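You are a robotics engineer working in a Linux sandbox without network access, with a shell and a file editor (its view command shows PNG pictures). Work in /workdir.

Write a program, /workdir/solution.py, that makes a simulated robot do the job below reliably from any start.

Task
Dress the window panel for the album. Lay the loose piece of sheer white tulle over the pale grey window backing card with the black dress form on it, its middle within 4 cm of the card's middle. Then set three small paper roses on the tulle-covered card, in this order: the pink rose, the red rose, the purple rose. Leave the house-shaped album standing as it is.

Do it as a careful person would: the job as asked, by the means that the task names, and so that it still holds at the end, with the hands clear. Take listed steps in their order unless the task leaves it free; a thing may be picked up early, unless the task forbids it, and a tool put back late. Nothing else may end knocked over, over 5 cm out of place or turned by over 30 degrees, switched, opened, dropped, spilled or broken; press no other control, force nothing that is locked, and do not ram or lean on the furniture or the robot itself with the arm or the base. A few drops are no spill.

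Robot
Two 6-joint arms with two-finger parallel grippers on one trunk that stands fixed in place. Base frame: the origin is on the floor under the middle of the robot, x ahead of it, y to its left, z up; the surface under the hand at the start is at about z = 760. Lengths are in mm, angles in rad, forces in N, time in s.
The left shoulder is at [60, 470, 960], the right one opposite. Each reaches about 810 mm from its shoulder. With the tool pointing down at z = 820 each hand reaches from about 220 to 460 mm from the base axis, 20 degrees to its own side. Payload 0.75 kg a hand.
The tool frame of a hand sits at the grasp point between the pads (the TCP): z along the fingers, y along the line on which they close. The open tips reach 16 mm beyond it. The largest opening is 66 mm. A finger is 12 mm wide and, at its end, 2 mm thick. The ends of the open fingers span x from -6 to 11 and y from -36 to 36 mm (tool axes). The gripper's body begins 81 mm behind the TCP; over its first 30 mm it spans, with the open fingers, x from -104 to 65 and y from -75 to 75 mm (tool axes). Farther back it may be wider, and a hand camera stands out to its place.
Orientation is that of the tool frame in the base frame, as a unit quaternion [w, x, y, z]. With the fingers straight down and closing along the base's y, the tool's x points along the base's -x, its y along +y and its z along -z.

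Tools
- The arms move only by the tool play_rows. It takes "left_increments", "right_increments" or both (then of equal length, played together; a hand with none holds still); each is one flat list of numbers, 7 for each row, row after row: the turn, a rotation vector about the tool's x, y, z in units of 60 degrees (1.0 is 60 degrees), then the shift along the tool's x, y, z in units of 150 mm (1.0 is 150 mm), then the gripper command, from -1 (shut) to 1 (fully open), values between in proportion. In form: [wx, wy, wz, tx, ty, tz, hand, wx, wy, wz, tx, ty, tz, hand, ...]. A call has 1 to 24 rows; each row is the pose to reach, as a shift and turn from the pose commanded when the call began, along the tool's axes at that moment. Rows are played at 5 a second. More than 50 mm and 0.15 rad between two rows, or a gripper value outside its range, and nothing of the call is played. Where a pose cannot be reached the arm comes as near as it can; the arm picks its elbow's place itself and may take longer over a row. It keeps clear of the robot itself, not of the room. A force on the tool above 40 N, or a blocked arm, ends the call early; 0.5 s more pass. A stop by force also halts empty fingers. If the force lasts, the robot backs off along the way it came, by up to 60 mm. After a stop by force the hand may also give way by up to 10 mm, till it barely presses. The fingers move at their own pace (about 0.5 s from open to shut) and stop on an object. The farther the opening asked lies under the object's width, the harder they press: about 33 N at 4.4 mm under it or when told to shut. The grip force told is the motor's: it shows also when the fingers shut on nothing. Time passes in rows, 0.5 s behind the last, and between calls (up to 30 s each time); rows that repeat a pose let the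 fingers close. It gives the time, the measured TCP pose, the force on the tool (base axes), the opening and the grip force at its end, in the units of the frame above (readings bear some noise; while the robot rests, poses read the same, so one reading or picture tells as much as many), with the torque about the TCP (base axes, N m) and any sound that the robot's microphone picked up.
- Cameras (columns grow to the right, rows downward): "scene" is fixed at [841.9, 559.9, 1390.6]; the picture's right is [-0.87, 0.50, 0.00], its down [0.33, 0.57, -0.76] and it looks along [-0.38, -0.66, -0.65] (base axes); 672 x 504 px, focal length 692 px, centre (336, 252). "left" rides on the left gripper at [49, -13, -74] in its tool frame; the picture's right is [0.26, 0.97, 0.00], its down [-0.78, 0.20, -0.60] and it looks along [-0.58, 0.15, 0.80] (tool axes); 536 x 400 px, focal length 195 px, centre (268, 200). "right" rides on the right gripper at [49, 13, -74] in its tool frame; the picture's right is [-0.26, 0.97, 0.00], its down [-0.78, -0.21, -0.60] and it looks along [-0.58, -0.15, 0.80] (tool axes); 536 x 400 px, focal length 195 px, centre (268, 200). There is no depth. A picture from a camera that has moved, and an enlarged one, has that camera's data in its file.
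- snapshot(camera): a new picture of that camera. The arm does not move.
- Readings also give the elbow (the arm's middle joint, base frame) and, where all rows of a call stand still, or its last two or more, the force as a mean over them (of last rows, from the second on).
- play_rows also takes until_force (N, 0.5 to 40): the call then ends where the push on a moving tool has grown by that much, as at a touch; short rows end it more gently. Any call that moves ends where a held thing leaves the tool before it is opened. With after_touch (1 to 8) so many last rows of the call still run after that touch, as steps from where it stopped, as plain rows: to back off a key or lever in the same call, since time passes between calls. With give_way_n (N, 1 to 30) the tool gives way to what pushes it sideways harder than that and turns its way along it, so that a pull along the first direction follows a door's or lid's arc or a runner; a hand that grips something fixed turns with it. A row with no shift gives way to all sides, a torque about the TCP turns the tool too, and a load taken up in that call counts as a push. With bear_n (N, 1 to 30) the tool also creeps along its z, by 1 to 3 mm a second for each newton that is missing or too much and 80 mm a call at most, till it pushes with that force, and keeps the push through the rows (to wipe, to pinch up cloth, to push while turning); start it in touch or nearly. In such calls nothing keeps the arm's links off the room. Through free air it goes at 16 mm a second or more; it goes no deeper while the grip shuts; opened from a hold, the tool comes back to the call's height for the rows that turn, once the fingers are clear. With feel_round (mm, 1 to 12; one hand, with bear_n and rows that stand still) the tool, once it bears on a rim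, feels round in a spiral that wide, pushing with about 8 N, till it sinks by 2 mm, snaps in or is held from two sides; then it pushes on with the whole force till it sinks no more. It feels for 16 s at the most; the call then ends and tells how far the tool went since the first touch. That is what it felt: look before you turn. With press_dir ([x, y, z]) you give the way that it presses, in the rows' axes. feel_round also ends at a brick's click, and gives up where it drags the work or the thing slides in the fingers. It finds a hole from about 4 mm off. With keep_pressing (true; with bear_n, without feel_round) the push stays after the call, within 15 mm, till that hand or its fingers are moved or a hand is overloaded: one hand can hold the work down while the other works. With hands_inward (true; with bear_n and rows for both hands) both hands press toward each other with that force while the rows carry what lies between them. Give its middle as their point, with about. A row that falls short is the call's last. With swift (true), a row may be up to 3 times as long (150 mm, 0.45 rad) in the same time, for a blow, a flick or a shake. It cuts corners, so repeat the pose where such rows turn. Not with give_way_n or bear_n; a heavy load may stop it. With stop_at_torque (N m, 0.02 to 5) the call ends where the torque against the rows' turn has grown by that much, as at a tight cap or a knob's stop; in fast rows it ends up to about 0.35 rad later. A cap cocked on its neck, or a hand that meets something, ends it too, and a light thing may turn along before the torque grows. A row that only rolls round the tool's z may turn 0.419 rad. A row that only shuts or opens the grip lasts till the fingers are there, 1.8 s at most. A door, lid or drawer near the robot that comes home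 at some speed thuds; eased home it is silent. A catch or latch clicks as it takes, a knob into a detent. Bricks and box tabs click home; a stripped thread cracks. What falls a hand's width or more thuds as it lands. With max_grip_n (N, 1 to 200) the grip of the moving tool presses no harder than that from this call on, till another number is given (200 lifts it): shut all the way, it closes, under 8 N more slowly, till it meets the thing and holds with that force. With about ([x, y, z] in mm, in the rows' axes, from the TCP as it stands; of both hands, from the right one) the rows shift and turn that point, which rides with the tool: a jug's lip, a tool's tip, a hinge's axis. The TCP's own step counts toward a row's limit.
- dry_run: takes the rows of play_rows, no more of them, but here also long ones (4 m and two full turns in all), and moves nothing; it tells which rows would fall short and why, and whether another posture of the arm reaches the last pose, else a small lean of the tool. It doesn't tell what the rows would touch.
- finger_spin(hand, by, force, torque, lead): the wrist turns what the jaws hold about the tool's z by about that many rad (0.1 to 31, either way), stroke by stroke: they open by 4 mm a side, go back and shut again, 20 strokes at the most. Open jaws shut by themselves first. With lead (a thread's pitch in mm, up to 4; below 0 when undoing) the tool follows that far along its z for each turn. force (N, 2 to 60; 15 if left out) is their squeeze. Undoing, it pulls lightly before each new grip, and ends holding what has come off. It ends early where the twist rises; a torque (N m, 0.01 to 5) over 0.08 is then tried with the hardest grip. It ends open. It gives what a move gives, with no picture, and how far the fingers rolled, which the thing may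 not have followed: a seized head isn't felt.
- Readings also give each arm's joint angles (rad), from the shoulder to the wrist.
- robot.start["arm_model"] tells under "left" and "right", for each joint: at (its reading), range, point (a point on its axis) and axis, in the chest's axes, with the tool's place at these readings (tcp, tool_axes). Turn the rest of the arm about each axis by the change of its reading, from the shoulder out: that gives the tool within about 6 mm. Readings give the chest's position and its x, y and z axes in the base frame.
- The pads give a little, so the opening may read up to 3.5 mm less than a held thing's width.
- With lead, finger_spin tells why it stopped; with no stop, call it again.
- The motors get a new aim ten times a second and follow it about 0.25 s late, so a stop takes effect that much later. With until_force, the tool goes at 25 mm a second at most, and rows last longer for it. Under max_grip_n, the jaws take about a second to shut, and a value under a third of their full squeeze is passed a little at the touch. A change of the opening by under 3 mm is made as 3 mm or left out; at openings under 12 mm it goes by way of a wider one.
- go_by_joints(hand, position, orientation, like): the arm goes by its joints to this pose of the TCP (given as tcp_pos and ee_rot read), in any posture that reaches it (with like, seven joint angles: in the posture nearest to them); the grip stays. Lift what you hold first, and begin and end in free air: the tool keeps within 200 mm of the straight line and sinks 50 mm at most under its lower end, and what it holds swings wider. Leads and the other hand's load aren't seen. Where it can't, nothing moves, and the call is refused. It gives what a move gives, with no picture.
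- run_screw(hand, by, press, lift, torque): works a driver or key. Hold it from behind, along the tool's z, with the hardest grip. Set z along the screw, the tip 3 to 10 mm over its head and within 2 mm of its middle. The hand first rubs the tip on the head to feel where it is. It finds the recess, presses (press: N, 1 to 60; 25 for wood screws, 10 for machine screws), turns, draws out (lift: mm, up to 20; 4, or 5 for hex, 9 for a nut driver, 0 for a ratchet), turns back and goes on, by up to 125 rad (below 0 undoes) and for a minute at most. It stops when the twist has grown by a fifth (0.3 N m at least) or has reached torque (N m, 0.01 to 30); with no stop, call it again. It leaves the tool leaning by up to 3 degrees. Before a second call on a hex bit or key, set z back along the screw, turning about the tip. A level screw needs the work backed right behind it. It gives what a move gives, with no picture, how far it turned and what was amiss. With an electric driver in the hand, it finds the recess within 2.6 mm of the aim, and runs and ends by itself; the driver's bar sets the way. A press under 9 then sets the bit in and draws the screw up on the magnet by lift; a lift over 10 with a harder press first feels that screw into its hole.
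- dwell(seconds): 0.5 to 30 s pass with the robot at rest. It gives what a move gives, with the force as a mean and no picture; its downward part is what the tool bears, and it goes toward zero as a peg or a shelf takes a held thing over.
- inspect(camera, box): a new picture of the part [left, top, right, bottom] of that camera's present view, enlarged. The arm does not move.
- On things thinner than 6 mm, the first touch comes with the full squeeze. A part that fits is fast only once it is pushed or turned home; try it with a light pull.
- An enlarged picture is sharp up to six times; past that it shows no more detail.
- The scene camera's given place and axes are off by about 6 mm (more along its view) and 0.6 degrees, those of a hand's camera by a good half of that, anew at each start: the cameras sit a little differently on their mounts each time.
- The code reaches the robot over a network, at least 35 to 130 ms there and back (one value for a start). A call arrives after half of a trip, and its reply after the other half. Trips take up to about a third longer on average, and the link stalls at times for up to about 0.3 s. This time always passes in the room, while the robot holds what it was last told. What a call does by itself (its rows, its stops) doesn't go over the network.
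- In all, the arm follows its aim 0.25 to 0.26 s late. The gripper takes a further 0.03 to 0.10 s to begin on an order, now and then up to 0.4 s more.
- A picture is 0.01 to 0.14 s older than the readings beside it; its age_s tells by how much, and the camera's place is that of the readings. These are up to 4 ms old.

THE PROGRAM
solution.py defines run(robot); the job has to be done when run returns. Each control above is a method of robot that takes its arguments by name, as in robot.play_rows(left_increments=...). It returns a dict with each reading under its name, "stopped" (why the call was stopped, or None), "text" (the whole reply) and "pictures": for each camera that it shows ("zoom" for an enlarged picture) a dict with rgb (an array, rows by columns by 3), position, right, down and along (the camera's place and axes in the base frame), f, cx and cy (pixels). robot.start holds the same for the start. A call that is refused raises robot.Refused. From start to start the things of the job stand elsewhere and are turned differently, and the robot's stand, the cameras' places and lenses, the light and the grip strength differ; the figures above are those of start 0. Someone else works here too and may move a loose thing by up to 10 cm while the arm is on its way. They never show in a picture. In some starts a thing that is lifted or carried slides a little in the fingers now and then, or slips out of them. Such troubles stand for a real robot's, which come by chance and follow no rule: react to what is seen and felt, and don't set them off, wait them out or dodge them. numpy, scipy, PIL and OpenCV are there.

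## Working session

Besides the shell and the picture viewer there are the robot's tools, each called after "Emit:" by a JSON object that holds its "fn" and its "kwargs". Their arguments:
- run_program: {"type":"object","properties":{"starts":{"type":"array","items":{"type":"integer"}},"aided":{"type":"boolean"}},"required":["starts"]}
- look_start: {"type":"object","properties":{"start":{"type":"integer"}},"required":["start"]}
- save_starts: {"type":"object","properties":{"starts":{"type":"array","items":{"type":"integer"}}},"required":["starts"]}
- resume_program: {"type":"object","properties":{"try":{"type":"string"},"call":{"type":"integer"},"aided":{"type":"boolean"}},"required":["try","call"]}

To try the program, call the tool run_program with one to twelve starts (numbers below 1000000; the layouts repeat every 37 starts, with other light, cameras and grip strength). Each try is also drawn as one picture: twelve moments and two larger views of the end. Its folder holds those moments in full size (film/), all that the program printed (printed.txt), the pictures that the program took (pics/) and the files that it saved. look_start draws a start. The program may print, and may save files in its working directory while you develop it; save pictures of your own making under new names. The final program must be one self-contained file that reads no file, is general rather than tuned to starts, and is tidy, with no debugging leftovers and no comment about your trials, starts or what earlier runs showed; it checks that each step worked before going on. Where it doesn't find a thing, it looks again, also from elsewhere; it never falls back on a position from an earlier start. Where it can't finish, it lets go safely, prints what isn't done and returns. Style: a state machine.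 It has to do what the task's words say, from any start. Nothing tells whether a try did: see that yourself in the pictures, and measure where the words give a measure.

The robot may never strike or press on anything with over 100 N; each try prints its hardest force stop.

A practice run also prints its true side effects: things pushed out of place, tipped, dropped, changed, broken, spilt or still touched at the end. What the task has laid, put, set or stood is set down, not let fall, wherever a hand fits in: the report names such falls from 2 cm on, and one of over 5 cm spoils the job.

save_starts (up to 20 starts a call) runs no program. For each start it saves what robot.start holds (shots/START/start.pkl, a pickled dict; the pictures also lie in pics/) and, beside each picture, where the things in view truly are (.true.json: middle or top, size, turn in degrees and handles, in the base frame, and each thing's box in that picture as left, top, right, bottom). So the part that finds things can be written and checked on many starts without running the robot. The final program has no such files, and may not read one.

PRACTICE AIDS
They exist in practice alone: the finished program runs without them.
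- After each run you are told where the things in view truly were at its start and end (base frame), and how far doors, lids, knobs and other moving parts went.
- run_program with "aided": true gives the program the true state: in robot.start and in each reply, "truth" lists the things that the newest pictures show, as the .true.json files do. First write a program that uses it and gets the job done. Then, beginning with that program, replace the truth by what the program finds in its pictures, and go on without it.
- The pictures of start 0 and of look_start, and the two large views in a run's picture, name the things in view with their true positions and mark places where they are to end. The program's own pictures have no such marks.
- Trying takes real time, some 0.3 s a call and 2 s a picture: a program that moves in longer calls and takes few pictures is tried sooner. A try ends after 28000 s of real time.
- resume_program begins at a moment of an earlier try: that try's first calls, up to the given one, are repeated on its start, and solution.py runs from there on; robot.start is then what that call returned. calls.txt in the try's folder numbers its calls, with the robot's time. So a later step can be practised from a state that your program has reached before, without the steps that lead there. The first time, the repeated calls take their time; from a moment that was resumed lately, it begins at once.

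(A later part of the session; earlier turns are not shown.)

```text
truly, at the start (base frame, mm): tulle piece middle [304.0, 17.0, 763.0], its own corners [[258.0, 71.0, 760.0], [266.0, -36.0, 760.0], [348.0, -36.0, 760.0], [340.0, 71.0, 760.0]], 100% lying open; window backing top [467.0, 22.0, 763.0], turned -92.0 degrees; paper rose middle [360.0, 183.0, 764.0], turned -160.0 degrees; paper rose middle [522.0, 205.0, 764.0], turned -178.0 degrees; paper rose middle [376.0, 327.0, 764.0], turned -131.0 degrees; mini album middle [527.0, -234.0, 866.0], turned 122.0 degrees; small tulle bow middle [548.0, -178.0, 969.0], its own corners [[566.0, -195.0, 995.0], [555.0, -178.0, 999.0], [546.0, -155.0, 994.0], [570.0, -205.0, 987.0]], 24% lying open; small tulle bow knot middle [544.0, -179.0, 954.0], turned to -0.1 degrees (shut 0.0, open 188.0); dotted album page middle [526.0, -236.0, 850.0], turned to 2.8 degrees (shut 0.0, open 255.0); flowered album page middle [542.0, -229.0, 850.0], turned to 9.6 degrees (shut 0.0, open 255.0); large tulle bow knot middle [576.0, -260.0, 954.0], turned to -0.2 degrees (shut 0.0, open 188.0); striped album page middle [548.0, -230.0, 847.0], turned to 8.5 degrees (shut 0.0, open 255.0); album cover middle [576.0, -214.0, 860.0], turned to 24.8 degrees (shut 0.0, open 255.0); large tulle bow middle [586.0, -260.0, 956.0], its own corners [[564.0, -206.0, 946.0], [594.0, -270.0, 978.0], [605.0, -282.0, 923.0], [609.0, -308.0, 932.0]], 32% lying open; window backing middle [467.0, 22.0, 762.0], turned -90.0 degrees; craft mat top [527.0, -68.0, 761.0], turned -90.0 degrees
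truly, at the end (base frame, mm): tulle piece middle [478.0, 25.0, 766.0], its own corners [[438.0, 84.0, 764.0], [438.0, -24.0, 763.0], [510.0, -33.0, 768.0], [520.0, 72.0, 762.0]], 100% lying open; window backing top [467.0, 22.0, 763.0], turned -92.0 degrees; paper rose middle [462.0, 49.0, 768.0], turned -129.0 degrees; paper rose middle [459.0, 22.0, 768.0], turned 156.0 degrees; paper rose middle [455.0, -8.0, 767.0], turned -56.0 degrees; mini album middle [527.0, -234.0, 866.0], turned 122.0 degrees; large tulle bow knot middle [577.0, -260.0, 954.0], turned to -0.2 degrees (shut 0.0, open 188.0); large tulle bow middle [586.0, -260.0, 956.0], its own corners [[564.0, -206.0, 946.0], [594.0, -270.0, 978.0], [605.0, -282.0, 923.0], [609.0, -308.0, 932.0]], 32% lying open; dotted album page middle [526.0, -236.0, 850.0], turned to 2.7 degrees (shut 0.0, open 255.0); small tulle bow middle [548.0, -178.0, 969.0], its own corners [[566.0, -195.0, 995.0], [555.0, -178.0, 999.0], [546.0, -155.0, 994.0], [570.0, -205.0, 987.0]], 24% lying open; small tulle bow knot middle [544.0, -179.0, 954.0], turned to -0.1 degrees (shut 0.0, open 188.0); flowered album page middle [542.0, -229.0, 850.0], turned to 9.6 degrees (shut 0.0, open 255.0); striped album page middle [548.0, -230.0, 847.0], turned to 8.4 degrees (shut 0.0, open 255.0); card tag middle [567.0, -270.0, 825.0], turned 112.0 degrees; window frame middle [554.0, 605.0, 761.0], turned -93.0 degrees; album cover middle [576.0, -214.0, 860.0], turned to 24.8 degrees (shut 0.0, open 255.0)
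truly, parts that move: small tulle bow knot turns from 0 (shut) to 188 (open) degrees: -0.1 at the start, -0.1 to -0.1 on the way, -0.1 at the end; dotted album page turns from 0 (shut) to 255 (open) degrees: 2.8 at the start, 2.7 to 2.8 on the way, 2.7 at the end; flowered album page turns from 0 (shut) to 255 (open) degrees: 9.6 at the start, 9.6 to 9.6 on the way, 9.6 at the end; large tulle bow knot turns from 0 (shut) to 188 (open) degrees: -0.2 at the start, -0.2 to -0.2 on the way, -0.2 at the end; striped album page turns from 0 (shut) to 255 (open) degrees: 8.5 at the start, 8.4 to 8.5 on the way, 8.4 at the end; album cover turns from 0 (shut) to 255 (open) degrees: 24.8 at the start, 24.8 to 24.8 on the way, 24.8 at the end; pink photo flap turns from 0 (shut) to 165 (open) degrees: -0 at the start, -0 to -0 on the way, -0 at the end; striped photo flap turns from 0 (shut) to 165 (open) degrees: 0 at the start, 0 to 0 on the way, 0 at the end

start 177: the program ran to its end; ended at 264 s after 170 calls; force stops 0; side effects: none; picture: runs/048_start177/film.png
truly, at the start (base frame, mm): tulle piece middle [304.0, 17.0, 763.0], its own corners [[258.0, 71.0, 760.0], [266.0, -36.0, 760.0], [348.0, -36.0, 760.0], [340.0, 71.0, 760.0]], 100% lying open; window backing top [467.0, 22.0, 763.0], turned -92.0 degrees; paper rose middle [445.0, 265.0, 764.0], turned -2.0 degrees; paper rose middle [641.0, 332.0, 764.0], turned 47.0 degrees; paper rose middle [404.0, 221.0, 764.0], turned -94.0 degrees; mini album middle [625.0, -136.0, 866.0], turned 143.0 degrees; album twine middle [551.0, -62.0, 861.0]; window backing middle [467.0, 22.0, 762.0], turned -90.0 degrees; small tulle bow knot middle [622.0, -78.0, 954.0], turned to -0.1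 degrees (shut 0.0, open 188.0); small tulle bow middle [625.0, -76.0, 969.0], its own corners [[648.0, -85.0, 995.0], [632.0, -73.0, 999.0], [615.0, -56.0, 994.0], [655.0, -93.0, 987.0]], 22% lying open; craft mat top [527.0, -68.0, 761.0], turned -90.0 degrees; dotted album page middle [625.0, -138.0, 850.0], turned to 2.7 degrees (shut 0.0, open 255.0); flowered album page middle [638.0, -126.0, 850.0], turned to 9.6 degrees (shut 0.0, open 255.0); striped album page middle [644.0, -124.0, 847.0], turned to 8.4 degrees (shut 0.0, open 255.0); album cover middle [664.0, -100.0, 860.0], turned to 24.8 degrees (shut 0.0, open 255.0); large tulle bow knot middle [681.0, -143.0, 954.0], turned to -0.3 degrees (shut 0.0, open 188.0)
truly, at the end (base frame, mm): tulle piece middle [477.0, 25.0, 766.0], its own corners [[436.0, 82.0, 764.0], [438.0, -25.0, 763.0], [508.0, -33.0, 767.0], [518.0, 72.0, 763.0]], 100% lying open; window backing top [467.0, 22.0, 763.0], turned -92.0 degrees; paper rose middle [459.0, 48.0, 768.0], turned 11.0 degrees; paper rose middle [457.0, 24.0, 768.0], turned 17.0 degrees; paper rose middle [455.0, -6.0, 768.0], turned -67.0 degrees; mini album middle [625.0, -136.0, 866.0], turned 143.0 degrees
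truly, parts that move: small tulle bow knot turns from 0 (shut) to 188 (open) degrees: -0.1 at the start, -0.1 to -0.1 on the way, -0.1 at the end; dotted album page turns from 0 (shut) to 255 (open) degrees: 2.7 at the start, 2.7 to 2.7 on the way, 2.7 at the end; flowered album page turns from 0 (shut) to 255 (open) degrees: 9.6 at the start, 9.6 to 9.6 on the way, 9.6 at the end; striped album page turns from 0 (shut) to 255 (open) degrees: 8.4 at the start, 8.4 to 8.4 on the way, 8.4 at the end; album cover turns from 0 (shut) to 255 (open) degrees: 24.8 at the start, 24.8 to 24.8 on the way, 24.8 at the end; large tulle bow knot turns from 0 (shut) to 188 (open) degrees: -0.3 at the start, -0.3 to -0.3 on the way, -0.3 at the end; striped photo flap turns from 0 (shut) to 165 (open) degrees: 0 at the start, 0 to 0 on the way, 0 at the end; pink photo flap turns from 0 (shut) to 165 (open) degrees: -0 at the start, -0 to -0 on the way, -0 at the end

start 178: the program ran to its end; ended at 244 s after 160 calls; force stops 0; side effects: none; picture: runs/048_start178/film.png
truly, at the start (base frame, mm): tulle piece middle [304.0, 17.0, 763.0], its own corners [[258.0, 71.0, 760.0], [266.0, -36.0, 760.0], [348.0, -36.0, 760.0], [340.0, 71.0, 760.0]], 100% lying open; window backing top [467.0, 22.0, 763.0], turned -92.0 degrees; paper rose middle [455.0, 282.0, 764.0], turned -24.0 degrees; paper rose middle [643.0, 268.0, 764.0], turned -179.0 degrees; paper rose middle [348.0, 326.0, 764.0], turned 21.0 degrees; mini album middle [623.0, -119.0, 866.0], turned -11.0 degrees; large tulle bow middle [564.0, -145.0, 956.0], its own corners [[618.0, -165.0, 946.0], [551.0, -145.0, 978.0], [535.0, -144.0, 923.0], [512.0, -129.0, 932.0]], 33% lying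 open; large tulle bow knot middle [570.0, -138.0, 954.0], turned to -0.3 degrees (shut 0.0, open 188.0); card tag middle [569.0, -124.0, 825.0], turned -21.0 degrees; album cover middle [604.0, -169.0, 860.0], turned to 24.8 degrees (shut 0.0, open 255.0); striped album page middle [611.0, -138.0, 847.0], turned to 8.5 degrees (shut 0.0, open 255.0); flowered album page middle [616.0, -134.0, 850.0], turned to 9.6 degrees (shut 0.0, open 255.0); small tulle bow middle [650.0, -173.0, 969.0], its own corners [[624.0, -175.0, 995.0], [645.0, -178.0, 999.0], [668.0, -186.0, 994.0], [615.0, -171.0, 987.0]], 23% lying open; small tulle bow knot middle [651.0, -169.0, 954.0], turned to -0.3 degrees (shut 0.0, open 188.0); dotted album page middle [622.0, -117.0, 850.0], turned to 2.7 degrees (shut 0.0, open 255.0); craft mat top [527.0, -68.0, 761.0], turned -90.0 degrees
truly, at the end (base frame, mm): tulle piece middle [480.0, 29.0, 766.0], its own corners [[422.0, 69.0, 764.0], [462.0, -31.0, 763.0], [530.0, -13.0, 767.0], [502.0, 88.0, 763.0]], 100% lying open; window backing top [467.0, 22.0, 763.0], turned -92.0 degrees; paper rose middle [452.0, 49.0, 768.0], turned -12.0 degrees; paper rose middle [457.0, 25.0, 768.0], turned 156.0 degrees; paper rose middle [464.0, -5.0, 768.0], turned 114.0 degrees; mini album middle [623.0, -119.0, 866.0], turned -11.0 degrees; window frame middle [554.0, 605.0, 761.0], turned -93.0 degrees; large tulle bow middle [564.0, -145.0, 956.0], its own corners [[618.0, -165.0, 946.0], [551.0, -145.0, 978.0], [535.0, -144.0, 923.0], [512.0, -129.0, 932.0]], 33% lying open; large tulle bow knot middle [570.0, -138.0, 954.0], turned to -0.3 degrees (shut 0.0, open 188.0); small tulle bow middle [650.0, -173.0, 969.0], its own corners [[624.0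, -175.0, 995.0], [645.0, -178.0, 999.0], [668.0, -186.0, 994.0], [615.0, -171.0, 987.0]], 23% lying open
truly, parts that move: large tulle bow knot turns from 0 (shut) to 188 (open) degrees: -0.3 at the start, -0.3 to -0.3 on the way, -0.3 at the end; album cover turns from 0 (shut) to 255 (open) degrees: 24.8 at the start, 24.8 to 24.8 on the way, 24.8 at the end; striped album page turns from 0 (shut) to 255 (open) degrees: 8.5 at the start, 8.4 to 8.5 on the way, 8.4 at the end; flowered album page turns from 0 (shut) to 255 (open) degrees: 9.6 at the start, 9.6 to 9.6 on the way, 9.6 at the end; small tulle bow knot turns from 0 (shut) to 188 (open) degrees: -0.3 at the start, -0.3 to -0.3 on the way, -0.3 at the end; dotted album page turns from 0 (shut) to 255 (open) degrees: 2.7 at the start, 2.7 to 2.7 on the way, 2.7 at the end; desk lamp head turns from 0 (shut) to 50 (open) degrees: 0 at the start, 0 to 0 on the way, 0 at the end
```

```bash
cd /workdir && cat runs/048*/printed.txt; cat dev/order.py; python dev/order.py '048*'
```

```text
import sys,glob,json,numpy as np
from PIL import Image,ImageDraw
rows=[]
for d in sorted(glob.glob(f'/workdir/runs/{sys.argv[1]}')):
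    if open(d+'/printed.txt').read().strip():continue
    fs=[f for f in sorted(glob.glob(d+'/pics/*.png')) if f.endswith(('left.png','right.png'))]
    cam=lambda f:json.load(open(f[:-4]+'.json'))
    p0=np.array(cam(fs[-1])['position'])
    same=[f for f in fs if np.linalg.norm(np.array(cam(f)['position'])-p0)<12]
    rows.append((d[-3:],same))
W,H=175,150
m=Image.new('RGB',(W*8,H*((len(rows)+1)//2)))
for i,(n,fs) in enumerate(rows):
    print(n,len(fs),end='; ')
    for j,f in enumerate(fs[-4:]):
        a=Image.open(f).convert('RGB').crop((178,0,353,150));ImageDraw.Draw(a).text((2,2),n,fill=(0,0,255));m.paste(a,((i%2*4+j)*W,i//2*H))
m.save('/workdir/dev/m1.png')
167 5; 168 5; 169 5; 170 6; 171 6; 172 6; 173 5; 174 6; 175 6; 176 6; 177 5; 178 5; 
```

View /workdir/dev/m1.png

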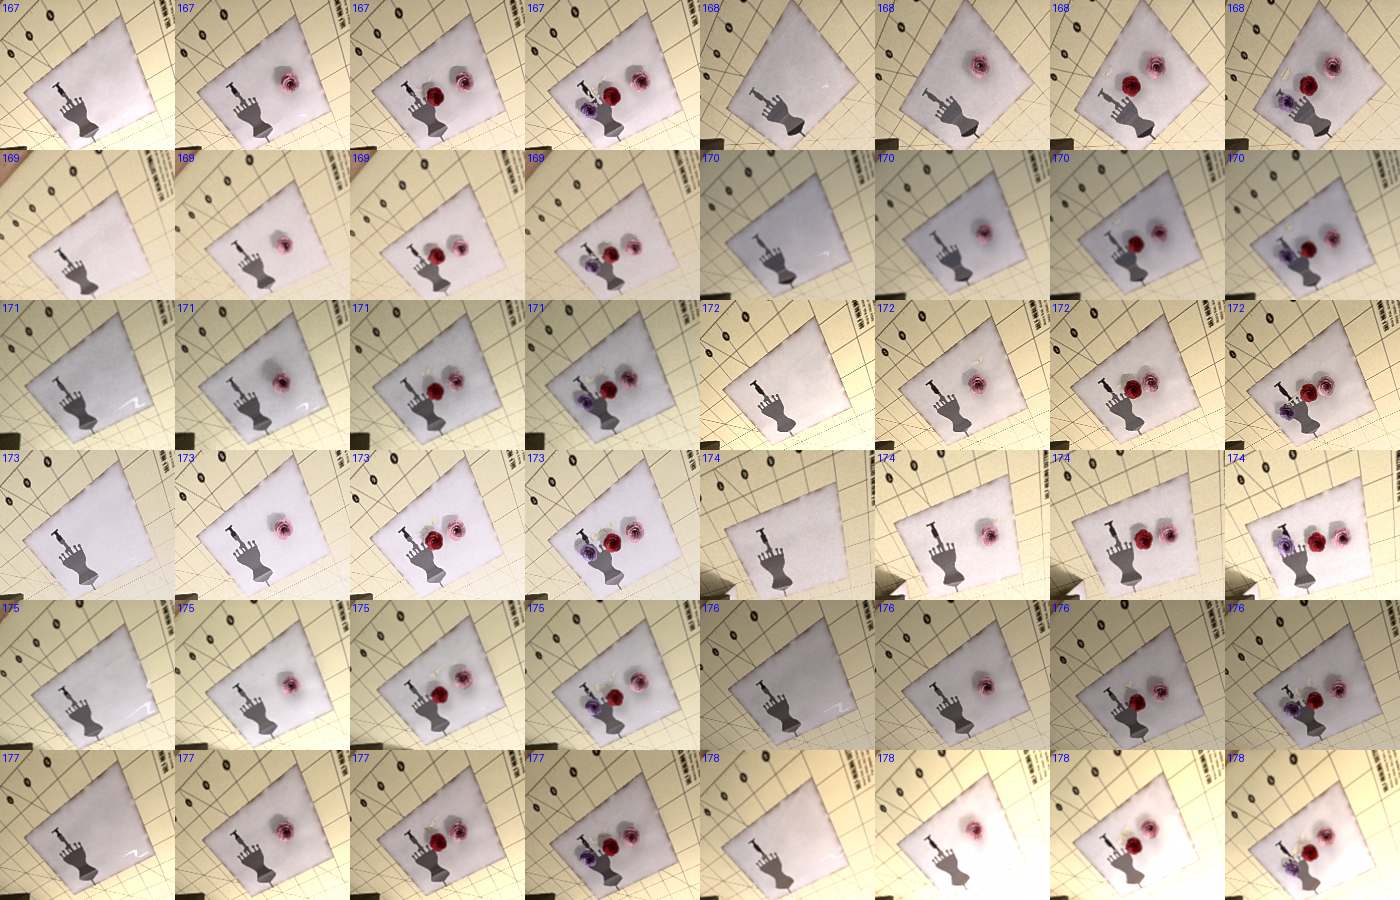

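Emit:
{"fn": "run_program", "kwargs": {"starts": [179,180,181,182,183,184,185,186,187,188,189,190]}}

```text
start 179: the program ran to its end; ended at 234 s after 148 calls; force stops 0; side effects: none; picture: runs/049_start179/film.png
truly, at the start (base frame, mm): tulle piece middle [304.0, 67.0, 763.0], its own corners [[258.0, 121.0, 760.0], [266.0, 14.0, 760.0], [348.0, 14.0, 760.0], [340.0, 121.0, 760.0]], 100% lying open; window backing top [467.0, 72.0, 763.0], turned -92.0 degrees; paper rose middle [389.0, 254.0, 764.0], turned 121.0 degrees; paper rose middle [536.0, 266.0, 764.0], turned 104.0 degrees; paper rose middle [412.0, 385.0, 764.0], turned -162.0 degrees; mini album middle [570.0, -192.0, 866.0], turned -140.0 degrees; small tulle bow middle [511.0, -179.0, 969.0], its own corners [[525.0, -159.0, 995.0], [510.0, -173.0, 999.0], [489.0, -185.0, 994.0], [534.0, -153.0, 987.0]], 24% lying open; small tulle bow knot middle [513.0, -183.0, 954.0], turned to -0.2 degrees (shut 0.0, open 188.0); album cover middle [543.0, -147.0, 860.0], turned to 24.8 degrees (shut 0.0, open 255.0); large tulle bow knot middle [589.0, -139.0, 954.0], turned to -0.2 degrees (shut 0.0, open 188.0); large tulle bow middle [587.0, -130.0, 956.0], its own corners [[537.0, -160.0, 946.0], [595.0, -120.0, 978.0], [606.0, -108.0, 923.0], [631.0, -100.0, 932.0]], 31% lying open; striped album page middle [563.0, -171.0, 847.0], turned to 8.5 degrees (shut 0.0, open 255.0); flowered album page middle [563.0, -178.0, 850.0], turned to 9.6 degrees (shut 0.0, open 255.0); dotted album page middle [572.0, -193.0, 850.0], turned to 2.7 degrees (shut 0.0, open 255.0); craft mat top [527.0, -18.0, 761.0], turned -90.0 degrees; window backing middle [467.0, 72.0, 762.0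], turned -90.0 degrees
truly, at the end (base frame, mm): tulle piece middle [476.0, 80.0, 766.0], its own corners [[440.0, 141.0, 764.0], [434.0, 34.0, 763.0], [506.0, 21.0, 772.0], [521.0, 125.0, 762.0]], 100% lying open; window backing top [467.0, 72.0, 763.0], turned -92.0 degrees; paper rose middle [460.0, 105.0, 768.0], turned 142.0 degrees; paper rose middle [456.0, 83.0, 768.0], turned 91.0 degrees; paper rose middle [447.0, 52.0, 767.0], turned -91.0 degrees; mini album middle [570.0, -192.0, 866.0], turned -140.0 degrees; small tulle bow middle [511.0, -179.0, 969.0], its own corners [[525.0, -159.0, 995.0], [510.0, -172.0, 999.0], [489.0, -185.0, 994.0], [534.0, -153.0, 987.0]], 24% lying open; small tulle bow knot middle [513.0, -183.0, 954.0], turned to -0.2 degrees (shut 0.0, open 188.0); dotted album page middle [572.0, -193.0, 850.0], turned to 2.7 degrees (shut 0.0, open 255.0); flowered album page middle [563.0, -178.0, 850.0], turned to 9.6 degrees (shut 0.0, open 255.0); striped album page middle [563.0, -171.0, 847.0], turned to 8.4 degrees (shut 0.0, open 255.0); large tulle bow knot middle [589.0, -139.0, 954.0], turned to -0.2 degrees (shut 0.0, open 188.0); album cover middle [543.0, -147.0, 860.0], turned to 24.8 degrees (shut 0.0, open 255.0); large tulle bow middle [587.0, -130.0, 956.0], its own corners [[537.0, -160.0, 946.0], [595.0, -120.0, 978.0], [606.0, -108.0, 923.0], [631.0, -100.0, 932.0]], 31% lying open
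truly, parts that move: small tulle bow knot turns from 0 (shut) to 188 (open) degrees: -0.2 at the start, -0.2 to -0.2 on the way, -0.2 at the end; album cover turns from 0 (shut) to 255 (open) degrees: 24.8 at the start, 24.8 to 24.8 on the way, 24.8 at the end; large tulle bow knot turns from 0 (shut) to 188 (open) degrees: -0.2 at the start, -0.2 to -0.2 on the way, -0.2 at the end; striped album page turns from 0 (shut) to 255 (open) degrees: 8.5 at the start, 8.4 to 8.5 on the way, 8.4 at the end; flowered album page turns from 0 (shut) to 255 (open) degrees: 9.6 at the start, 9.6 to 9.6 on the way, 9.6 at the end; dotted album page turns from 0 (shut) to 255 (open) degrees: 2.7 at the start, 2.7 to 2.7 on the way, 2.7 at the end; desk lamp head turns from 0 (shut) to 50 (open) degrees: 0 at the start, 0 to 0 on the way, 0 at the end

start 180: the program ran to its end; ended at 390 s after 263 calls; force stops 0; side effects: none; picture: runs/049_start180/film.png
truly, at the start (base frame, mm): tulle piece middle [203.0, 298.0, 763.0], its own corners [[132.0, 303.0, 760.0], [214.0, 234.0, 760.0], [272.0, 291.0, 760.0], [190.0, 361.0, 760.0]], 100% lying open; window backing top [315.0, 416.0, 763.0], turned -47.0 degrees; paper rose middle [210.0, 540.0, 764.0], turned 15.0 degrees; paper rose middle [203.0, 698.0, 764.0], turned -41.0 degrees; mini album middle [527.0, 423.0, 866.0], turned -146.0 degrees; small tulle bow middle [469.0, 443.0, 969.0], its own corners [[486.0, 462.0, 995.0], [469.0, 450.0, 999.0], [447.0, 439.0, 994.0], [496.0, 466.0, 987.0]], 23% lying open; small tulle bow knot middle [471.0, 439.0, 954.0], turned to -0.0 degrees (shut 0.0, open 188.0); album twine middle [432.0, 378.0, 861.0]; large tulle bow knot middle [551.0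, 474.0, 954.0], turned to -0.1 degrees (shut 0.0, open 188.0); striped photo flap middle [489.0, 405.0, 826.0], turned to 0.0 degrees (shut 0.0, open 165.0); album cover middle [505.0, 471.0, 860.0], turned to 24.8 degrees (shut 0.0, open 255.0); large tulle bow middle [550.0, 483.0, 956.0], its own corners [[498.0, 459.0, 946.0], [560.0, 492.0, 978.0], [572.0, 503.0, 923.0], [598.0, 508.0, 932.0]], 31% lying open; flowered album page middle [521.0, 438.0, 850.0], turned to 9.6 degrees (shut 0.0, open 255.0); dotted album page middle [528.0, 422.0, 850.0], turned to 2.8 degrees (shut 0.0, open 255.0); window backing middle [315.0, 416.0, 762.0], turned -45.0 degrees; striped album page middle [522.0, 445.0, 847.0], turned to 8.5 degrees (shut 0.0, open 255.0)
truly, at the end (base frame, mm): tulle piece middle [203.0, 298.0, 763.0], its own corners [[132.0, 303.0, 760.0], [214.0, 234.0, 760.0], [272.0, 291.0, 760.0], [190.0, 361.0, 760.0]], 100% lying open; window backing top [315.0, 416.0, 763.0], turned -47.0 degrees; paper rose middle [203.0, 698.0, 764.0], turned -41.0 degrees; mini album middle [527.0, 423.0, 866.0], turned -146.0 degrees; small tulle bow middle [469.0, 443.0, 969.0], its own corners [[486.0, 462.0, 995.0], [469.0, 450.0, 999.0], [447.0, 439.0, 994.0], [496.0, 466.0, 987.0]], 23% lying open; small tulle bow knot middle [471.0, 439.0, 954.0], turned to -0.0 degrees (shut 0.0, open 188.0); album twine middle [432.0, 378.0, 861.0]; large tulle bow knot middle [551.0, 474.0, 954.0], turned to -0.1 degrees (shut 0.0, open 188.0); large tulle bow middle [550.0, 483.0, 956.0], its own corners [[498.0, 459.0, 946.0], [560.0, 492.0, 978.0], [572.0, 503.0, 923.0], [598.0, 508.0, 932.0]], 31% lying open; album cover middle [505.0, 471.0, 860.0], turned to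 24.8 degrees (shut 0.0, open 255.0); flowered album page middle [521.0, 438.0, 850.0], turned to 9.6 degrees (shut 0.0, open 255.0); striped album page middle [522.0, 445.0, 847.0], turned to 8.5 degrees (shut 0.0, open 255.0); dotted album page middle [528.0, 422.0, 850.0], turned to 2.8 degrees (shut 0.0, open 255.0); window backing middle [315.0, 416.0, 762.0], turned -45.0 degrees; card tag middle [429.0, 719.0, 761.0], turned -42.0 degrees; glue bottle middle [558.0, 738.0, 855.0], turned -32.0 degrees
truly, parts that move: small tulle bow knot turns from 0 (shut) to 188 (open) degrees: -0 at the start, -0 to -0 on the way, -0 at the end; large tulle bow knot turns from 0 (shut) to 188 (open) degrees: -0.1 at the start, -0.1 to -0.1 on the way, -0.1 at the end; striped photo flap turns from 0 (shut) to 165 (open) degrees: 0 at the start, 0 to 0 on the way, 0 at the end; album cover turns from 0 (shut) to 255 (open) degrees: 24.8 at the start, 24.8 to 24.8 on the way, 24.8 at the end; flowered album page turns from 0 (shut) to 255 (open) degrees: 9.6 at the start, 9.6 to 9.6 on the way, 9.6 at the end; dotted album page turns from 0 (shut) to 255 (open) degrees: 2.8 at the start, 2.8 to 2.8 on the way, 2.8 at the end; striped album page turns from 0 (shut) to 255 (open) degrees: 8.5 at the start, 8.5 to 8.5 on the way, 8.5 at the end; pink photo flap turns from 0 (shut) to 165 (open) degrees: -0 at the start, -0 to -0 on the way, -0 at the end
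Not done: lay the tulle, set the pink rose, set the red rose, set the purple rose (the step 'search tulle' keeps failing).

start 181: the program ran to its end; ended at 225 s after 139 calls; force stops 0; side effects: none; picture: runs/049_start181/film.png
truly, at the start (base frame, mm): tulle piece middle [304.0, 67.0, 763.0], its own corners [[258.0, 121.0, 760.0], [266.0, 14.0, 760.0], [348.0, 14.0, 760.0], [340.0, 121.0, 760.0]], 100% lying open; window backing top [467.0, 72.0, 763.0], turned -92.0 degrees; paper rose middle [329.0, 296.0, 764.0], turned -69.0 degrees; paper rose middle [515.0, 338.0, 764.0], turned -40.0 degrees; paper rose middle [287.0, 324.0, 764.0], turned 132.0 degrees; mini album middle [604.0, -203.0, 866.0], turned -161.0 degrees; small tulle bow middle [553.0, -170.0, 969.0], its own corners [[574.0, -156.0, 995.0], [555.0, -163.0, 999.0], [531.0, -168.0, 994.0], [585.0, -154.0, 987.0]], 23% lying open; small tulle bow knot middle [554.0, -174.0, 954.0], turned to -0.1 degrees (shut 0.0, open 188.0); album twine middle [501.0, -224.0, 861.0]; album cover middle [595.0, -151.0, 860.0], turned to 24.8 degrees (shut 0.0, open 255.0); striped photo flap middle [563.0, -212.0, 826.0], turned to 0.0 degrees (shut 0.0, open 165.0); craft mat top [527.0, -18.0, 761.0], turned -90.0 degrees; window backing middle [467.0, 72.0, 762.0], turned -90.0 degrees; flowered album page middle [602.0, -187.0, 850.0], turned to 9.6 degrees (shut 0.0, open 255.0); striped album page middle [604.0, -181.0, 847.0], turned to 8.4 degrees (shut 0.0, open 255.0); large tulle bow knot middle [640.0, -160.0, 954.0], turned to -0.2 degrees (shut 0.0, open 188.0)
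truly, at the end (base frame, mm): tulle piece middle [465.0, 70.0, 766.0], its own corners [[431.0, 132.0, 764.0], [422.0, 24.0, 763.0], [492.0, 10.0, 767.0], [511.0, 113.0, 764.0]], 99% lying open; window backing top [467.0, 72.0, 763.0], turned -92.0 degrees; paper rose middle [451.0, 101.0, 768.0], turned -163.0 degrees; paper rose middle [455.0, 70.0, 768.0], turned -43.0 degrees; paper rose middle [450.0, 44.0, 768.0], turned -131.0 degrees; mini album middle [604.0, -203.0, 866.0], turned -161.0 degrees; album twine middle [501.0, -224.0, 861.0]; small tulle bow middle [553.0, -170.0, 969.0], its own corners [[574.0, -156.0, 995.0], [555.0, -163.0, 999.0], [531.0, -168.0, 994.0], [585.0, -154.0, 987.0]], 23% lying open; small tulle bow knot middle [554.0, -174.0, 954.0], turned to -0.1 degrees (shut 0.0, open 188.0); window frame middle [554.0, 655.0, 761.0], turned -93.0 degrees; dotted album page middle [605.0, -204.0, 850.0], turned to 2.7 degrees (shut 0.0, open 255.0); flowered album page middle [602.0, -187.0, 850.0], turned to 9.6 degrees (shut 0.0, open 255.0); striped album page middle [604.0, -181.0, 847.0], turned to 8.4 degrees (shut 0.0, open 255.0)
truly, parts that move: small tulle bow knot turns from 0 (shut) to 188 (open) degrees: -0.1 at the start, -0.1 to -0.1 on the way, -0.1 at the end; album cover turns from 0 (shut) to 255 (open) degrees: 24.8 at the start, 24.8 to 24.8 on the way, 24.8 at the end; striped photo flap turns from 0 (shut) to 165 (open) degrees: 0 at the start, 0 to 0 on the way, 0 at the end; flowered album page turns from 0 (shut) to 255 (open) degrees: 9.6 at the start, 9.6 to 9.6 on the way, 9.6 at the end; striped album page turns from 0 (shut) to 255 (open) degrees: 8.4 at the start, 8.4 to 8.4 on the way, 8.4 at the end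; large tulle bow knot turns from 0 (shut) to 188 (open) degrees: -0.2 at the start, -0.2 to -0.2 on the way, -0.2 at the end; dotted album page turns from 0 (shut) to 255 (open) degrees: 2.8 at the start, 2.7 to 2.8 on the way, 2.7 at the end; desk lamp head turns from 0 (shut) to 50 (open) degrees: 0 at the start, 0 to 0 on the way, 0 at the end

start 182: the program ran to its end; ended at 247 s after 154 calls; force stops 0; side effects: none; picture: runs/049_start182/film.png
truly, at the start (base frame, mm): tulle piece middle [304.0, 17.0, 763.0], its own corners [[258.0, 71.0, 760.0], [266.0, -36.0, 760.0], [348.0, -36.0, 760.0], [340.0, 71.0, 760.0]], 100% lying open; window backing top [467.0, 22.0, 763.0], turned -92.0 degrees; paper rose middle [395.0, 291.0, 764.0], turned 95.0 degrees; paper rose middle [541.0, 187.0, 764.0], turned -18.0 degrees; paper rose middle [328.0, 372.0, 764.0], turned -34.0 degrees; mini album middle [629.0, -189.0, 866.0], turned 90.0 degrees; window backing middle [467.0, 22.0, 762.0], turned -90.0 degrees; craft mat top [527.0, -68.0, 761.0], turned -90.0 degrees; small tulle bow middle [677.0, -152.0, 969.0], its own corners [[683.0, -176.0, 995.0], [682.0, -156.0, 999.0], [686.0, -131.0, 994.0], [681.0, -187.0, 987.0]], 22% lying open; small tulle bow knot middle [672.0, -151.0, 954.0], turned to -0.0 degrees (shut 0.0, open 188.0); large tulle bow knot middle [658.0, -237.0, 954.0], turned to -0.1 degrees (shut 0.0, open 188.0); album twine middle [642.0, -85.0, 861.0]; dotted album page middle [627.0, -190.0, 850.0], turned to 2.7 degrees (shut 0.0, open 255.0); large tulle bow middle [666.0, -242.0, 956.0], its own corners [[675.0, -185.0, 946.0], [668.0, -254.0, 978.0], [670.0, -271.0, 924.0], [661.0, -295.0, 932.0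]], 33% lying open; flowered album page middle [645.0, -193.0, 850.0], turned to 9.6 degrees (shut 0.0, open 255.0); striped album page middle [650.0, -197.0, 847.0], turned to 8.4 degrees (shut 0.0, open 255.0)
truly, at the end (base frame, mm): tulle piece middle [463.0, 28.0, 766.0], its own corners [[430.0, 90.0, 764.0], [419.0, -17.0, 763.0], [484.0, -33.0, 763.0], [510.0, 70.0, 763.0]], 100% lying open; window backing top [467.0, 22.0, 763.0], turned -92.0 degrees; paper rose middle [456.0, 50.0, 769.0], turned 166.0 degrees; paper rose middle [449.0, 29.0, 768.0], turned -36.0 degrees; paper rose middle [449.0, -5.0, 768.0], turned 56.0 degrees; mini album middle [629.0, -189.0, 866.0], turned 90.0 degrees; window frame middle [554.0, 605.0, 761.0], turned -93.0 degrees; large tulle bow knot middle [658.0, -237.0, 954.0], turned to -0.1 degrees (shut 0.0, open 188.0); large tulle bow middle [666.0, -242.0, 956.0], its own corners [[675.0, -184.0, 946.0], [668.0, -254.0, 978.0], [670.0, -270.0, 923.0], [661.0, -295.0, 932.0]], 33% lying open
truly, parts that move: small tulle bow knot turns from 0 (shut) to 188 (open) degrees: -0 at the start, -0 to -0 on the way, -0 at the end; large tulle bow knot turns from 0 (shut) to 188 (open) degrees: -0.1 at the start, -0.1 to -0.1 on the way, -0.1 at the end; dotted album page turns from 0 (shut) to 255 (open) degrees: 2.7 at the start, 2.7 to 2.7 on the way, 2.7 at the end; flowered album page turns from 0 (shut) to 255 (open) degrees: 9.6 at the start, 9.6 to 9.6 on the way, 9.6 at the end; striped album page turns from 0 (shut) to 255 (open) degrees: 8.4 at the start, 8.3 to 8.4 on the way, 8.3 at the end; album cover turns from 0 (shut) to 255 (open) degrees: 24.8 at the start, 24.8 to 24.9 on the way, 24.9 at the end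; desk lamp head turns from 0 (shut) to 50 (open) degrees: 0 at the start, 0 to 0 on the way, 0 at the end

start 183: the program ran to its end; ended at 249 s after 151 calls; force stops 0; side effects: none; picture: runs/049_start183/film.png
truly, at the start (base frame, mm): tulle piece middle [304.0, -33.0, 763.0], its own corners [[258.0, 21.0, 760.0], [266.0, -86.0, 760.0], [348.0, -86.0, 760.0], [340.0, 21.0, 760.0]], 100% lying open; window backing top [467.0, -28.0, 763.0], turned -92.0 degrees; paper rose middle [339.0, 159.0, 764.0], turned -84.0 degrees; paper rose middle [550.0, 343.0, 764.0], turned -85.0 degrees; paper rose middle [279.0, 270.0, 764.0], turned 163.0 degrees; mini album middle [616.0, -231.0, 866.0], turned -66.0 degrees; large tulle bow middle [561.0, -198.0, 956.0], its own corners [[576.0, -254.0, 946.0], [554.0, -187.0, 978.0], [545.0, -173.0, 924.0], [544.0, -147.0, 932.0]], 34% lying open; large tulle bow knot middle [570.0, -198.0, 954.0], turned to -0.1 degrees (shut 0.0, open 188.0); small tulle bow middle [588.0, -284.0, 969.0], its own corners [[572.0, -265.0, 995.0], [581.0, -283.0, 999.0], [587.0, -307.0, 994.0], [569.0, -254.0, 987.0]], 23% lying open; small tulle bow knot middle [592.0, -283.0, 954.0], turned to -0.0 degrees (shut 0.0, open 188.0); album cover middle [565.0, -245.0, 860.0], turned to 24.8 degrees (shut 0.0, open 255.0); striped album page middle [594.0, -233.0, 847.0], turned to 8.5 degrees (shut 0.0, open 255.0); flowered album page middle [600.0, -234.0, 850.0], turned to 9.6 degrees (shut 0.0, open 255.0); dotted album page middle [617.0, -230.0, 850.0], turned to 2.8 degrees (shut 0.0, open 255.0); album twine middle [646.0, -332.0, 861.0]; craft mat top [527.0, -118.0, 761.0], turned -90.0 degrees
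truly, at the end (base frame, mm): tulle piece middle [480.0, -24.0, 766.0], its own corners [[422.0, 17.0, 764.0], [462.0, -84.0, 763.0], [530.0, -66.0, 766.0], [502.0, 35.0, 762.0]], 100% lying open; window backing top [467.0, -28.0, 763.0], turned -92.0 degrees; paper rose middle [455.0, -6.0, 768.0], turned -121.0 degrees; paper rose middle [459.0, -31.0, 768.0], turned -121.0 degrees; paper rose middle [465.0, -59.0, 768.0], turned -97.0 degrees; mini album middle [616.0, -231.0, 866.0], turned -66.0 degrees; small tulle bow middle [587.0, -284.0, 969.0], its own corners [[572.0, -265.0, 995.0], [581.0, -283.0, 999.0], [587.0, -307.0, 994.0], [569.0, -254.0, 987.0]], 23% lying open; small tulle bow knot middle [592.0, -283.0, 954.0], turned to -0.0 degrees (shut 0.0, open 188.0); large tulle bow middle [560.0, -198.0, 956.0], its own corners [[576.0, -254.0, 946.0], [554.0, -187.0, 978.0], [545.0, -173.0, 923.0], [544.0, -147.0, 932.0]], 34% lying open; window frame middle [554.0, 555.0, 761.0], turned -93.0 degrees; large tulle bow knot middle [570.0, -199.0, 954.0], turned to -0.1 degrees (shut 0.0, open 188.0); album cover middle [565.0, -245.0, 860.0], turned to 24.9 degrees (shut 0.0, open 255.0); album twine middle [646.0, -332.0, 861.0]; striped album page middle [594.0, -233.0, 847.0], turned to 8.4 degrees (shut 0.0, open 255.0); flowered album page middle [600.0, -234.0, 850.0], turned to 9.6 degrees (shut 0.0, open 255.0); dotted album page middle [617.0, -230.0, 850.0], turned to 2.7 degrees (shut 0.0, open 255.0)
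truly, parts that move: large tulle bow knot turns from 0 (shut) to 188 (open) degrees: -0.1 at the start, -0.1 to -0.1 on the way, -0.1 at the end; small tulle bow knot turns from 0 (shut) to 188 (open) degrees: -0 at the start, -0 to -0 on the way, -0 at the end; album cover turns from 0 (shut) to 255 (open) degrees: 24.8 at the start, 24.8 to 24.9 on the way, 24.9 at the end; striped album page turns from 0 (shut) to 255 (open) degrees: 8.5 at the start, 8.4 to 8.5 on the way, 8.4 at the end; flowered album page turns from 0 (shut) to 255 (open) degrees: 9.6 at the start, 9.6 to 9.6 on the way, 9.6 at the end; dotted album page turns from 0 (shut) to 255 (open) degrees: 2.8 at the start, 2.7 to 2.8 on the way, 2.7 at the end; desk lamp head turns from 0 (shut) to 50 (open) degrees: 0 at the start, 0 to 0 on the way, 0 at the end

start 184: the program ran to its end; ended at 242 s after 160 calls; force stops 0; side effects: none; picture: runs/049_start184/film.png
truly, at the start (base frame, mm): tulle piece middle [304.0, -33.0, 763.0], its own corners [[258.0, 21.0, 760.0], [266.0, -86.0, 760.0], [348.0, -86.0, 760.0], [340.0, 21.0, 760.0]], 100% lying open; window backing top [467.0, -28.0, 763.0], turned -92.0 degrees; paper rose middle [450.0, 201.0, 764.0], turned -88.0 degrees; paper rose middle [517.0, 300.0, 764.0], turned 146.0 degrees; paper rose middle [451.0, 323.0, 764.0], turned 61.0 degrees; mini album middle [544.0, -230.0, 866.0], turned -5.0 degrees; large tulle bow middle [488.0, -263.0, 956.0], its own corners [[544.0, -276.0, 946.0], [475.0, -263.0, 978.0], [459.0, -264.0, 924.0], [435.0, -252.0, 932.0]], 31% lying open; large tulle bow knot middle [493.0, -254.0, 954.0], turned to -0.1 degrees (shut 0.0, open 188.0); card tag middle [491.0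, -241.0, 825.0], turned -15.0 degrees; small tulle bow middle [577.0, -281.0, 969.0], its own corners [[552.0, -285.0, 995.0], [573.0, -286.0, 999.0], [596.0, -292.0, 994.0], [542.0, -282.0, 987.0]], 22% lying open; small tulle bow knot middle [578.0, -277.0, 954.0], turned to -0.0 degrees (shut 0.0, open 188.0); album cover middle [531.0, -281.0, 860.0], turned to 24.8 degrees (shut 0.0, open 255.0); striped album page middle [535.0, -250.0, 847.0], turned to 8.5 degrees (shut 0.0, open 255.0); flowered album page middle [539.0, -245.0, 850.0], turned to 9.6 degrees (shut 0.0, open 255.0); dotted album page middle [543.0, -228.0, 850.0], turned to 2.8 degrees (shut 0.0, open 255.0); striped photo flap middle [585.0, -239.0, 826.0], turned to 0.0 degrees (shut 0.0, open 165.0)
truly, at the end (base frame, mm): tulle piece middle [482.0, -26.0, 766.0], its own corners [[424.0, 13.0, 764.0], [465.0, -87.0, 763.0], [532.0, -69.0, 766.0], [504.0, 32.0, 765.0]], 100% lying open; window backing top [467.0, -28.0, 763.0], turned -92.0 degrees; paper rose middle [450.0, -5.0, 768.0], turned -112.0 degrees; paper rose middle [458.0, -31.0, 768.0], turned 127.0 degrees; paper rose middle [466.0, -59.0, 768.0], turned 145.0 degrees; mini album middle [544.0, -230.0, 866.0], turned -5.0 degrees; large tulle bow middle [488.0, -263.0, 956.0], its own corners [[544.0, -276.0, 946.0], [475.0, -263.0, 978.0], [459.0, -264.0, 923.0], [435.0, -252.0, 932.0]], 31% lying open; large tulle bow knot middle [493.0, -254.0, 954.0], turned to -0.1 degrees (shut 0.0, open 188.0); small tulle bow middle [577.0, -281.0, 969.0], its own corners [[552.0, -285.0, 995.0], [573.0, -286.0, 999.0], [596.0, -292.0, 994.0], [542.0, -282.0, 987.0]], 22% lying open; small tulle bow knot middle [578.0, -277.0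, 954.0], turned to -0.0 degrees (shut 0.0, open 188.0); album cover middle [531.0, -281.0, 860.0], turned to 24.8 degrees (shut 0.0, open 255.0); striped album page middle [535.0, -250.0, 847.0], turned to 8.4 degrees (shut 0.0, open 255.0); flowered album page middle [539.0, -245.0, 850.0], turned to 9.6 degrees (shut 0.0, open 255.0); window frame middle [554.0, 555.0, 761.0], turned -93.0 degrees; dotted album page middle [543.0, -228.0, 850.0], turned to 2.7 degrees (shut 0.0, open 255.0); album twine middle [646.0, -252.0, 861.0]
truly, parts that move: large tulle bow knot turns from 0 (shut) to 188 (open) degrees: -0.1 at the start, -0.1 to -0.1 on the way, -0.1 at the end; small tulle bow knot turns from 0 (shut) to 188 (open) degrees: -0 at the start, -0 to -0 on the way, -0 at the end; album cover turns from 0 (shut) to 255 (open) degrees: 24.8 at the start, 24.8 to 24.8 on the way, 24.8 at the end; striped album page turns from 0 (shut) to 255 (open) degrees: 8.5 at the start, 8.4 to 8.5 on the way, 8.4 at the end; flowered album page turns from 0 (shut) to 255 (open) degrees: 9.6 at the start, 9.6 to 9.6 on the way, 9.6 at the end; dotted album page turns from 0 (shut) to 255 (open) degrees: 2.8 at the start, 2.7 to 2.8 on the way, 2.7 at the end; striped photo flap turns from 0 (shut) to 165 (open) degrees: 0 at the start, 0 to 0 on the way, 0 at the end

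start 185: the program ran to its end; ended at 227 s after 147 calls; force stops 0; side effects: none; picture: runs/049_start185/film.png
truly, at the start (base frame, mm): tulle piece middle [304.0, 17.0, 763.0], its own corners [[258.0, 71.0, 760.0], [266.0, -36.0, 760.0], [348.0, -36.0, 760.0], [340.0, 71.0, 760.0]], 100% lying open; window backing top [467.0, 22.0, 763.0], turned -92.0 degrees; paper rose middle [415.0, 207.0, 764.0], turned 115.0 degrees; paper rose middle [546.0, 249.0, 764.0], turned 24.0 degrees; paper rose middle [457.0, 311.0, 764.0], turned -127.0 degrees; mini album middle [611.0, -225.0, 866.0], turned -86.0 degrees; large tulle bow middle [570.0, -175.0, 956.0], its own corners [[566.0, -232.0, 946.0], [568.0, -162.0, 978.0], [565.0, -146.0, 923.0], [573.0, -121.0, 932.0]], 31% lying open; large tulle bow knot middle [579.0, -179.0, 954.0], turned to -0.1 degrees (shut 0.0, open 188.0); album cover middle [559.0, -220.0, 860.0], turned to 24.8 degrees (shut 0.0, open 255.0); small tulle bow middle [566.0, -265.0, 969.0], its own corners [[558.0, -241.0, 995.0], [560.0, -262.0, 999.0], [558.0, -286.0, 994.0], [559.0, -231.0, 987.0]], 23% lying open; small tulle bow knot middle [570.0, -266.0, 954.0], turned to -0.0 degrees (shut 0.0, open 188.0); striped album page middle [590.0, -219.0, 847.0], turned to 8.5 degrees (shut 0.0, open 255.0); craft mat top [527.0, -68.0, 761.0], turned -90.0 degrees; flowered album page middle [595.0, -223.0, 850.0], turned to 9.6 degrees (shut 0.0, open 255.0); window backing middle [467.0, 22.0, 762.0], turned -90.0 degrees; dotted album page middle [613.0, -224.0, 850.0], turned to 2.7 degrees (shut 0.0, open 255.0)
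truly, at the end (base frame, mm): tulle piece middle [483.0, 21.0, 766.0], its own corners [[442.0, 78.0, 764.0], [446.0, -30.0, 763.0], [515.0, -35.0, 766.0], [523.0, 69.0, 764.0]], 99% lying open; window backing top [467.0, 22.0, 763.0], turned -92.0 degrees; paper rose middle [461.0, 47.0, 768.0], turned 142.0 degrees; paper rose middle [461.0, 23.0, 768.0], turned 23.0 degrees; paper rose middle [459.0, -6.0, 768.0], turned -117.0 degrees; mini album middle [611.0, -225.0, 866.0], turned -86.0 degrees; small tulle bow middle [566.0, -265.0, 969.0], its own corners [[558.0, -241.0, 995.0], [560.0, -262.0, 999.0], [558.0, -286.0, 994.0], [559.0, -231.0, 987.0]], 23% lying open; small tulle bow knot middle [570.0, -266.0, 954.0], turned to -0.0 degrees (shut 0.0, open 188.0); album cover middle [559.0, -220.0, 860.0], turned to 24.8 degrees (shut 0.0, open 255.0); large tulle bow knot middle [579.0, -179.0, 954.0], turned to -0.1 degrees (shut 0.0, open 188.0); large tulle bow middle [570.0, -175.0, 956.0], its own corners [[566.0, -232.0, 946.0], [568.0, -162.0, 978.0], [565.0, -146.0, 923.0], [573.0, -121.0, 932.0]], 31% lying open; flowered album page middle [595.0, -223.0, 850.0], turned to 9.6 degrees (shut 0.0, open 255.0); striped album page middle [590.0, -219.0, 847.0], turned to 8.5 degrees (shut 0.0, open 255.0); dotted album page middle [613.0, -224.0, 850.0], turned to 2.7 degrees (shut 0.0, open 255.0)
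truly, parts that move: large tulle bow knot turns from 0 (shut) to 188 (open) degrees: -0.1 at the start, -0.1 to -0.1 on the way, -0.1 at the end; album cover turns from 0 (shut) to 255 (open) degrees: 24.8 at the start, 24.8 to 24.8 on the way, 24.8 at the end; small tulle bow knot turns from 0 (shut) to 188 (open) degrees: -0 at the start, -0 to -0 on the way, -0 at the end; striped album page turns from 0 (shut) to 255 (open) degrees: 8.5 at the start, 8.5 to 8.5 on the way, 8.5 at the end; flowered album page turns from 0 (shut) to 255 (open) degrees: 9.6 at the start, 9.6 to 9.6 on the way, 9.6 at the end; dotted album page turns from 0 (shut) to 255 (open) degrees: 2.7 at the start, 2.7 to 2.7 on the way, 2.7 at the end; desk lamp head turns from 0 (shut) to 50 (open) degrees: 0 at the start, 0 to 0 on the way, 0 at the end

start 186: the program ran to its end; ended at 263 s after 176 calls; force stops 0; side effects: none; picture: runs/049_start186/film.png
truly, at the start (base frame, mm): tulle piece middle [304.0, -33.0, 763.0], its own corners [[258.0, 21.0, 760.0], [266.0, -86.0, 760.0], [348.0, -86.0, 760.0], [340.0, 21.0, 760.0]], 100% lying open; window backing top [467.0, -28.0, 763.0], turned -92.0 degrees; paper rose middle [395.0, 247.0, 764.0], turned 130.0 degrees; paper rose middle [576.0, 232.0, 764.0], turned 71.0 degrees; paper rose middle [411.0, 131.0, 764.0], turned 77.0 degrees; mini album middle [626.0, -254.0, 866.0], turned 63.0 degrees; window backing middle [467.0, -28.0, 762.0], turned -90.0 degrees; craft mat top [527.0, -118.0, 761.0], turned -90.0 degrees; large tulle bow knot middle [630.0, -310.0, 954.0], turned to -0.2 degrees (shut 0.0, open 188.0); dotted album page middle [624.0, -254.0, 850.0], turned to 2.8 degrees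 (shut 0.0, open 255.0); large tulle bow middle [635.0, -318.0, 956.0], its own corners [[669.0, -271.0, 946.0], [631.0, -330.0, 978.0], [626.0, -346.0, 923.0], [606.0, -363.0, 932.0]], 32% lying open; flowered album page middle [639.0, -264.0, 850.0], turned to 9.6 degrees (shut 0.0, open 255.0); small tulle bow knot middle [682.0, -240.0, 954.0], turned to -0.1 degrees (shut 0.0, open 188.0); striped album page middle [641.0, -270.0, 847.0], turned to 8.5 degrees (shut 0.0, open 255.0); small tulle bow middle [686.0, -243.0, 969.0], its own corners [[680.0, -267.0, 995.0], [689.0, -249.0, 999.0], [703.0, -229.0, 994.0], [674.0, -276.0, 987.0]], 23% lying open; album cover middle [669.0, -285.0, 860.0], turned to 24.8 degrees (shut 0.0, open 255.0)
truly, at the end (base frame, mm): tulle piece middle [469.0, -30.0, 765.0], its own corners [[433.0, 31.0, 764.0], [423.0, -76.0, 763.0], [501.0, -89.0, 763.0], [514.0, 14.0, 765.0]], 100% lying open; window backing top [467.0, -28.0, 763.0], turned -92.0 degrees; paper rose middle [460.0, 0.0, 768.0], turned -147.0 degrees; paper rose middle [458.0, -20.0, 768.0], turned 51.0 degrees; paper rose middle [456.0, -57.0, 768.0], turned 76.0 degrees; mini album middle [626.0, -254.0, 866.0], turned 63.0 degrees; large tulle bow middle [635.0, -318.0, 956.0], its own corners [[669.0, -271.0, 946.0], [631.0, -330.0, 978.0], [626.0, -346.0, 923.0], [606.0, -363.0, 932.0]], 32% lying open; large tulle bow knot middle [630.0, -310.0, 954.0], turned to -0.2 degrees (shut 0.0, open 188.0); window frame middle [554.0, 555.0, 761.0], turned -93.0 degrees; dotted album page middle [624.0, -254.0, 850.0], turned to 2.7 degrees (shut 0.0, open 255.0); flowered album page middle [639.0, -264.0, 850.0], turned to 9.6 degrees (shut 0.0, open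 255.0); striped album page middle [641.0, -270.0, 847.0], turned to 8.4 degrees (shut 0.0, open 255.0); powdered tag middle [538.0, 715.0, 761.0], turned -4.0 degrees; small tulle bow middle [686.0, -243.0, 969.0], its own corners [[680.0, -267.0, 995.0], [689.0, -249.0, 999.0], [703.0, -229.0, 994.0], [674.0, -276.0, 987.0]], 23% lying open; album cover middle [669.0, -285.0, 860.0], turned to 24.8 degrees (shut 0.0, open 255.0); small tulle bow knot middle [682.0, -240.0, 954.0], turned to -0.1 degrees (shut 0.0, open 188.0)
truly, parts that move: large tulle bow knot turns from 0 (shut) to 188 (open) degrees: -0.2 at the start, -0.2 to -0.2 on the way, -0.2 at the end; dotted album page turns from 0 (shut) to 255 (open) degrees: 2.8 at the start, 2.7 to 2.8 on the way, 2.7 at the end; flowered album page turns from 0 (shut) to 255 (open) degrees: 9.6 at the start, 9.6 to 9.6 on the way, 9.6 at the end; small tulle bow knot turns from 0 (shut) to 188 (open) degrees: -0.1 at the start, -0.1 to -0.1 on the way, -0.1 at the end; striped album page turns from 0 (shut) to 255 (open) degrees: 8.5 at the start, 8.4 to 8.5 on the way, 8.4 at the end; album cover turns from 0 (shut) to 255 (open) degrees: 24.8 at the start, 24.8 to 24.8 on the way, 24.8 at the end; desk lamp head turns from 0 (shut) to 50 (open) degrees: 0 at the start, 0 to 0 on the way, 0 at the end

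start 187: the program ran to its end; ended at 312 s after 228 calls; force stops 0; side effects: none; picture: runs/049_start187/film.png
truly, at the start (base frame, mm): tulle piece middle [203.0, 298.0, 763.0], its own corners [[132.0, 303.0, 760.0], [214.0, 234.0, 760.0], [272.0, 291.0, 760.0], [190.0, 361.0, 760.0]], 100% lying open; window backing top [315.0, 416.0, 763.0], turned -47.0 degrees; paper rose middle [81.0, 730.0, 764.0], turned 35.0 degrees; mini album middle [606.0, 344.0, 866.0], turned 34.0 degrees; window backing middle [315.0, 416.0, 762.0], turned -45.0 degrees; craft mat top [421.0, 395.0, 761.0], turned -45.0 degrees; large tulle bow middle [583.0, 284.0, 955.0], its own corners [[635.0, 309.0, 946.0], [574.0, 275.0, 977.0], [561.0, 265.0, 923.0], [536.0, 259.0, 932.0]], 33% lying open; card tag middle [429.0, 719.0, 761.0], turned -42.0 degrees; flowered album page middle [612.0, 329.0, 850.0], turned to 9.6 degrees (shut 0.0, open 255.0); card tag middle [373.0, 769.0, 761.0], turned -47.0 degrees; striped album page middle [611.0, 323.0, 847.0], turned to 8.5 degrees (shut 0.0, open 255.0); glue bottle middle [558.0, 738.0, 855.0], turned -32.0 degrees; small tulle bow middle [663.0, 325.0, 969.0], its own corners [[647.0, 306.0, 995.0], [664.0, 318.0, 998.0], [686.0, 329.0, 994.0], [637.0, 302.0, 987.0]], 23% lying open; desk caddy middle [535.0, 782.0, 865.0], turned -32.0 degrees; album cover middle [628.0, 297.0, 860.0], turned to 24.8 degrees (shut 0.0, open 255.0); desk lamp head middle [439.0, 873.0, 1141.0], turned to 0.0 degrees (shut 0.0, open 50.0)
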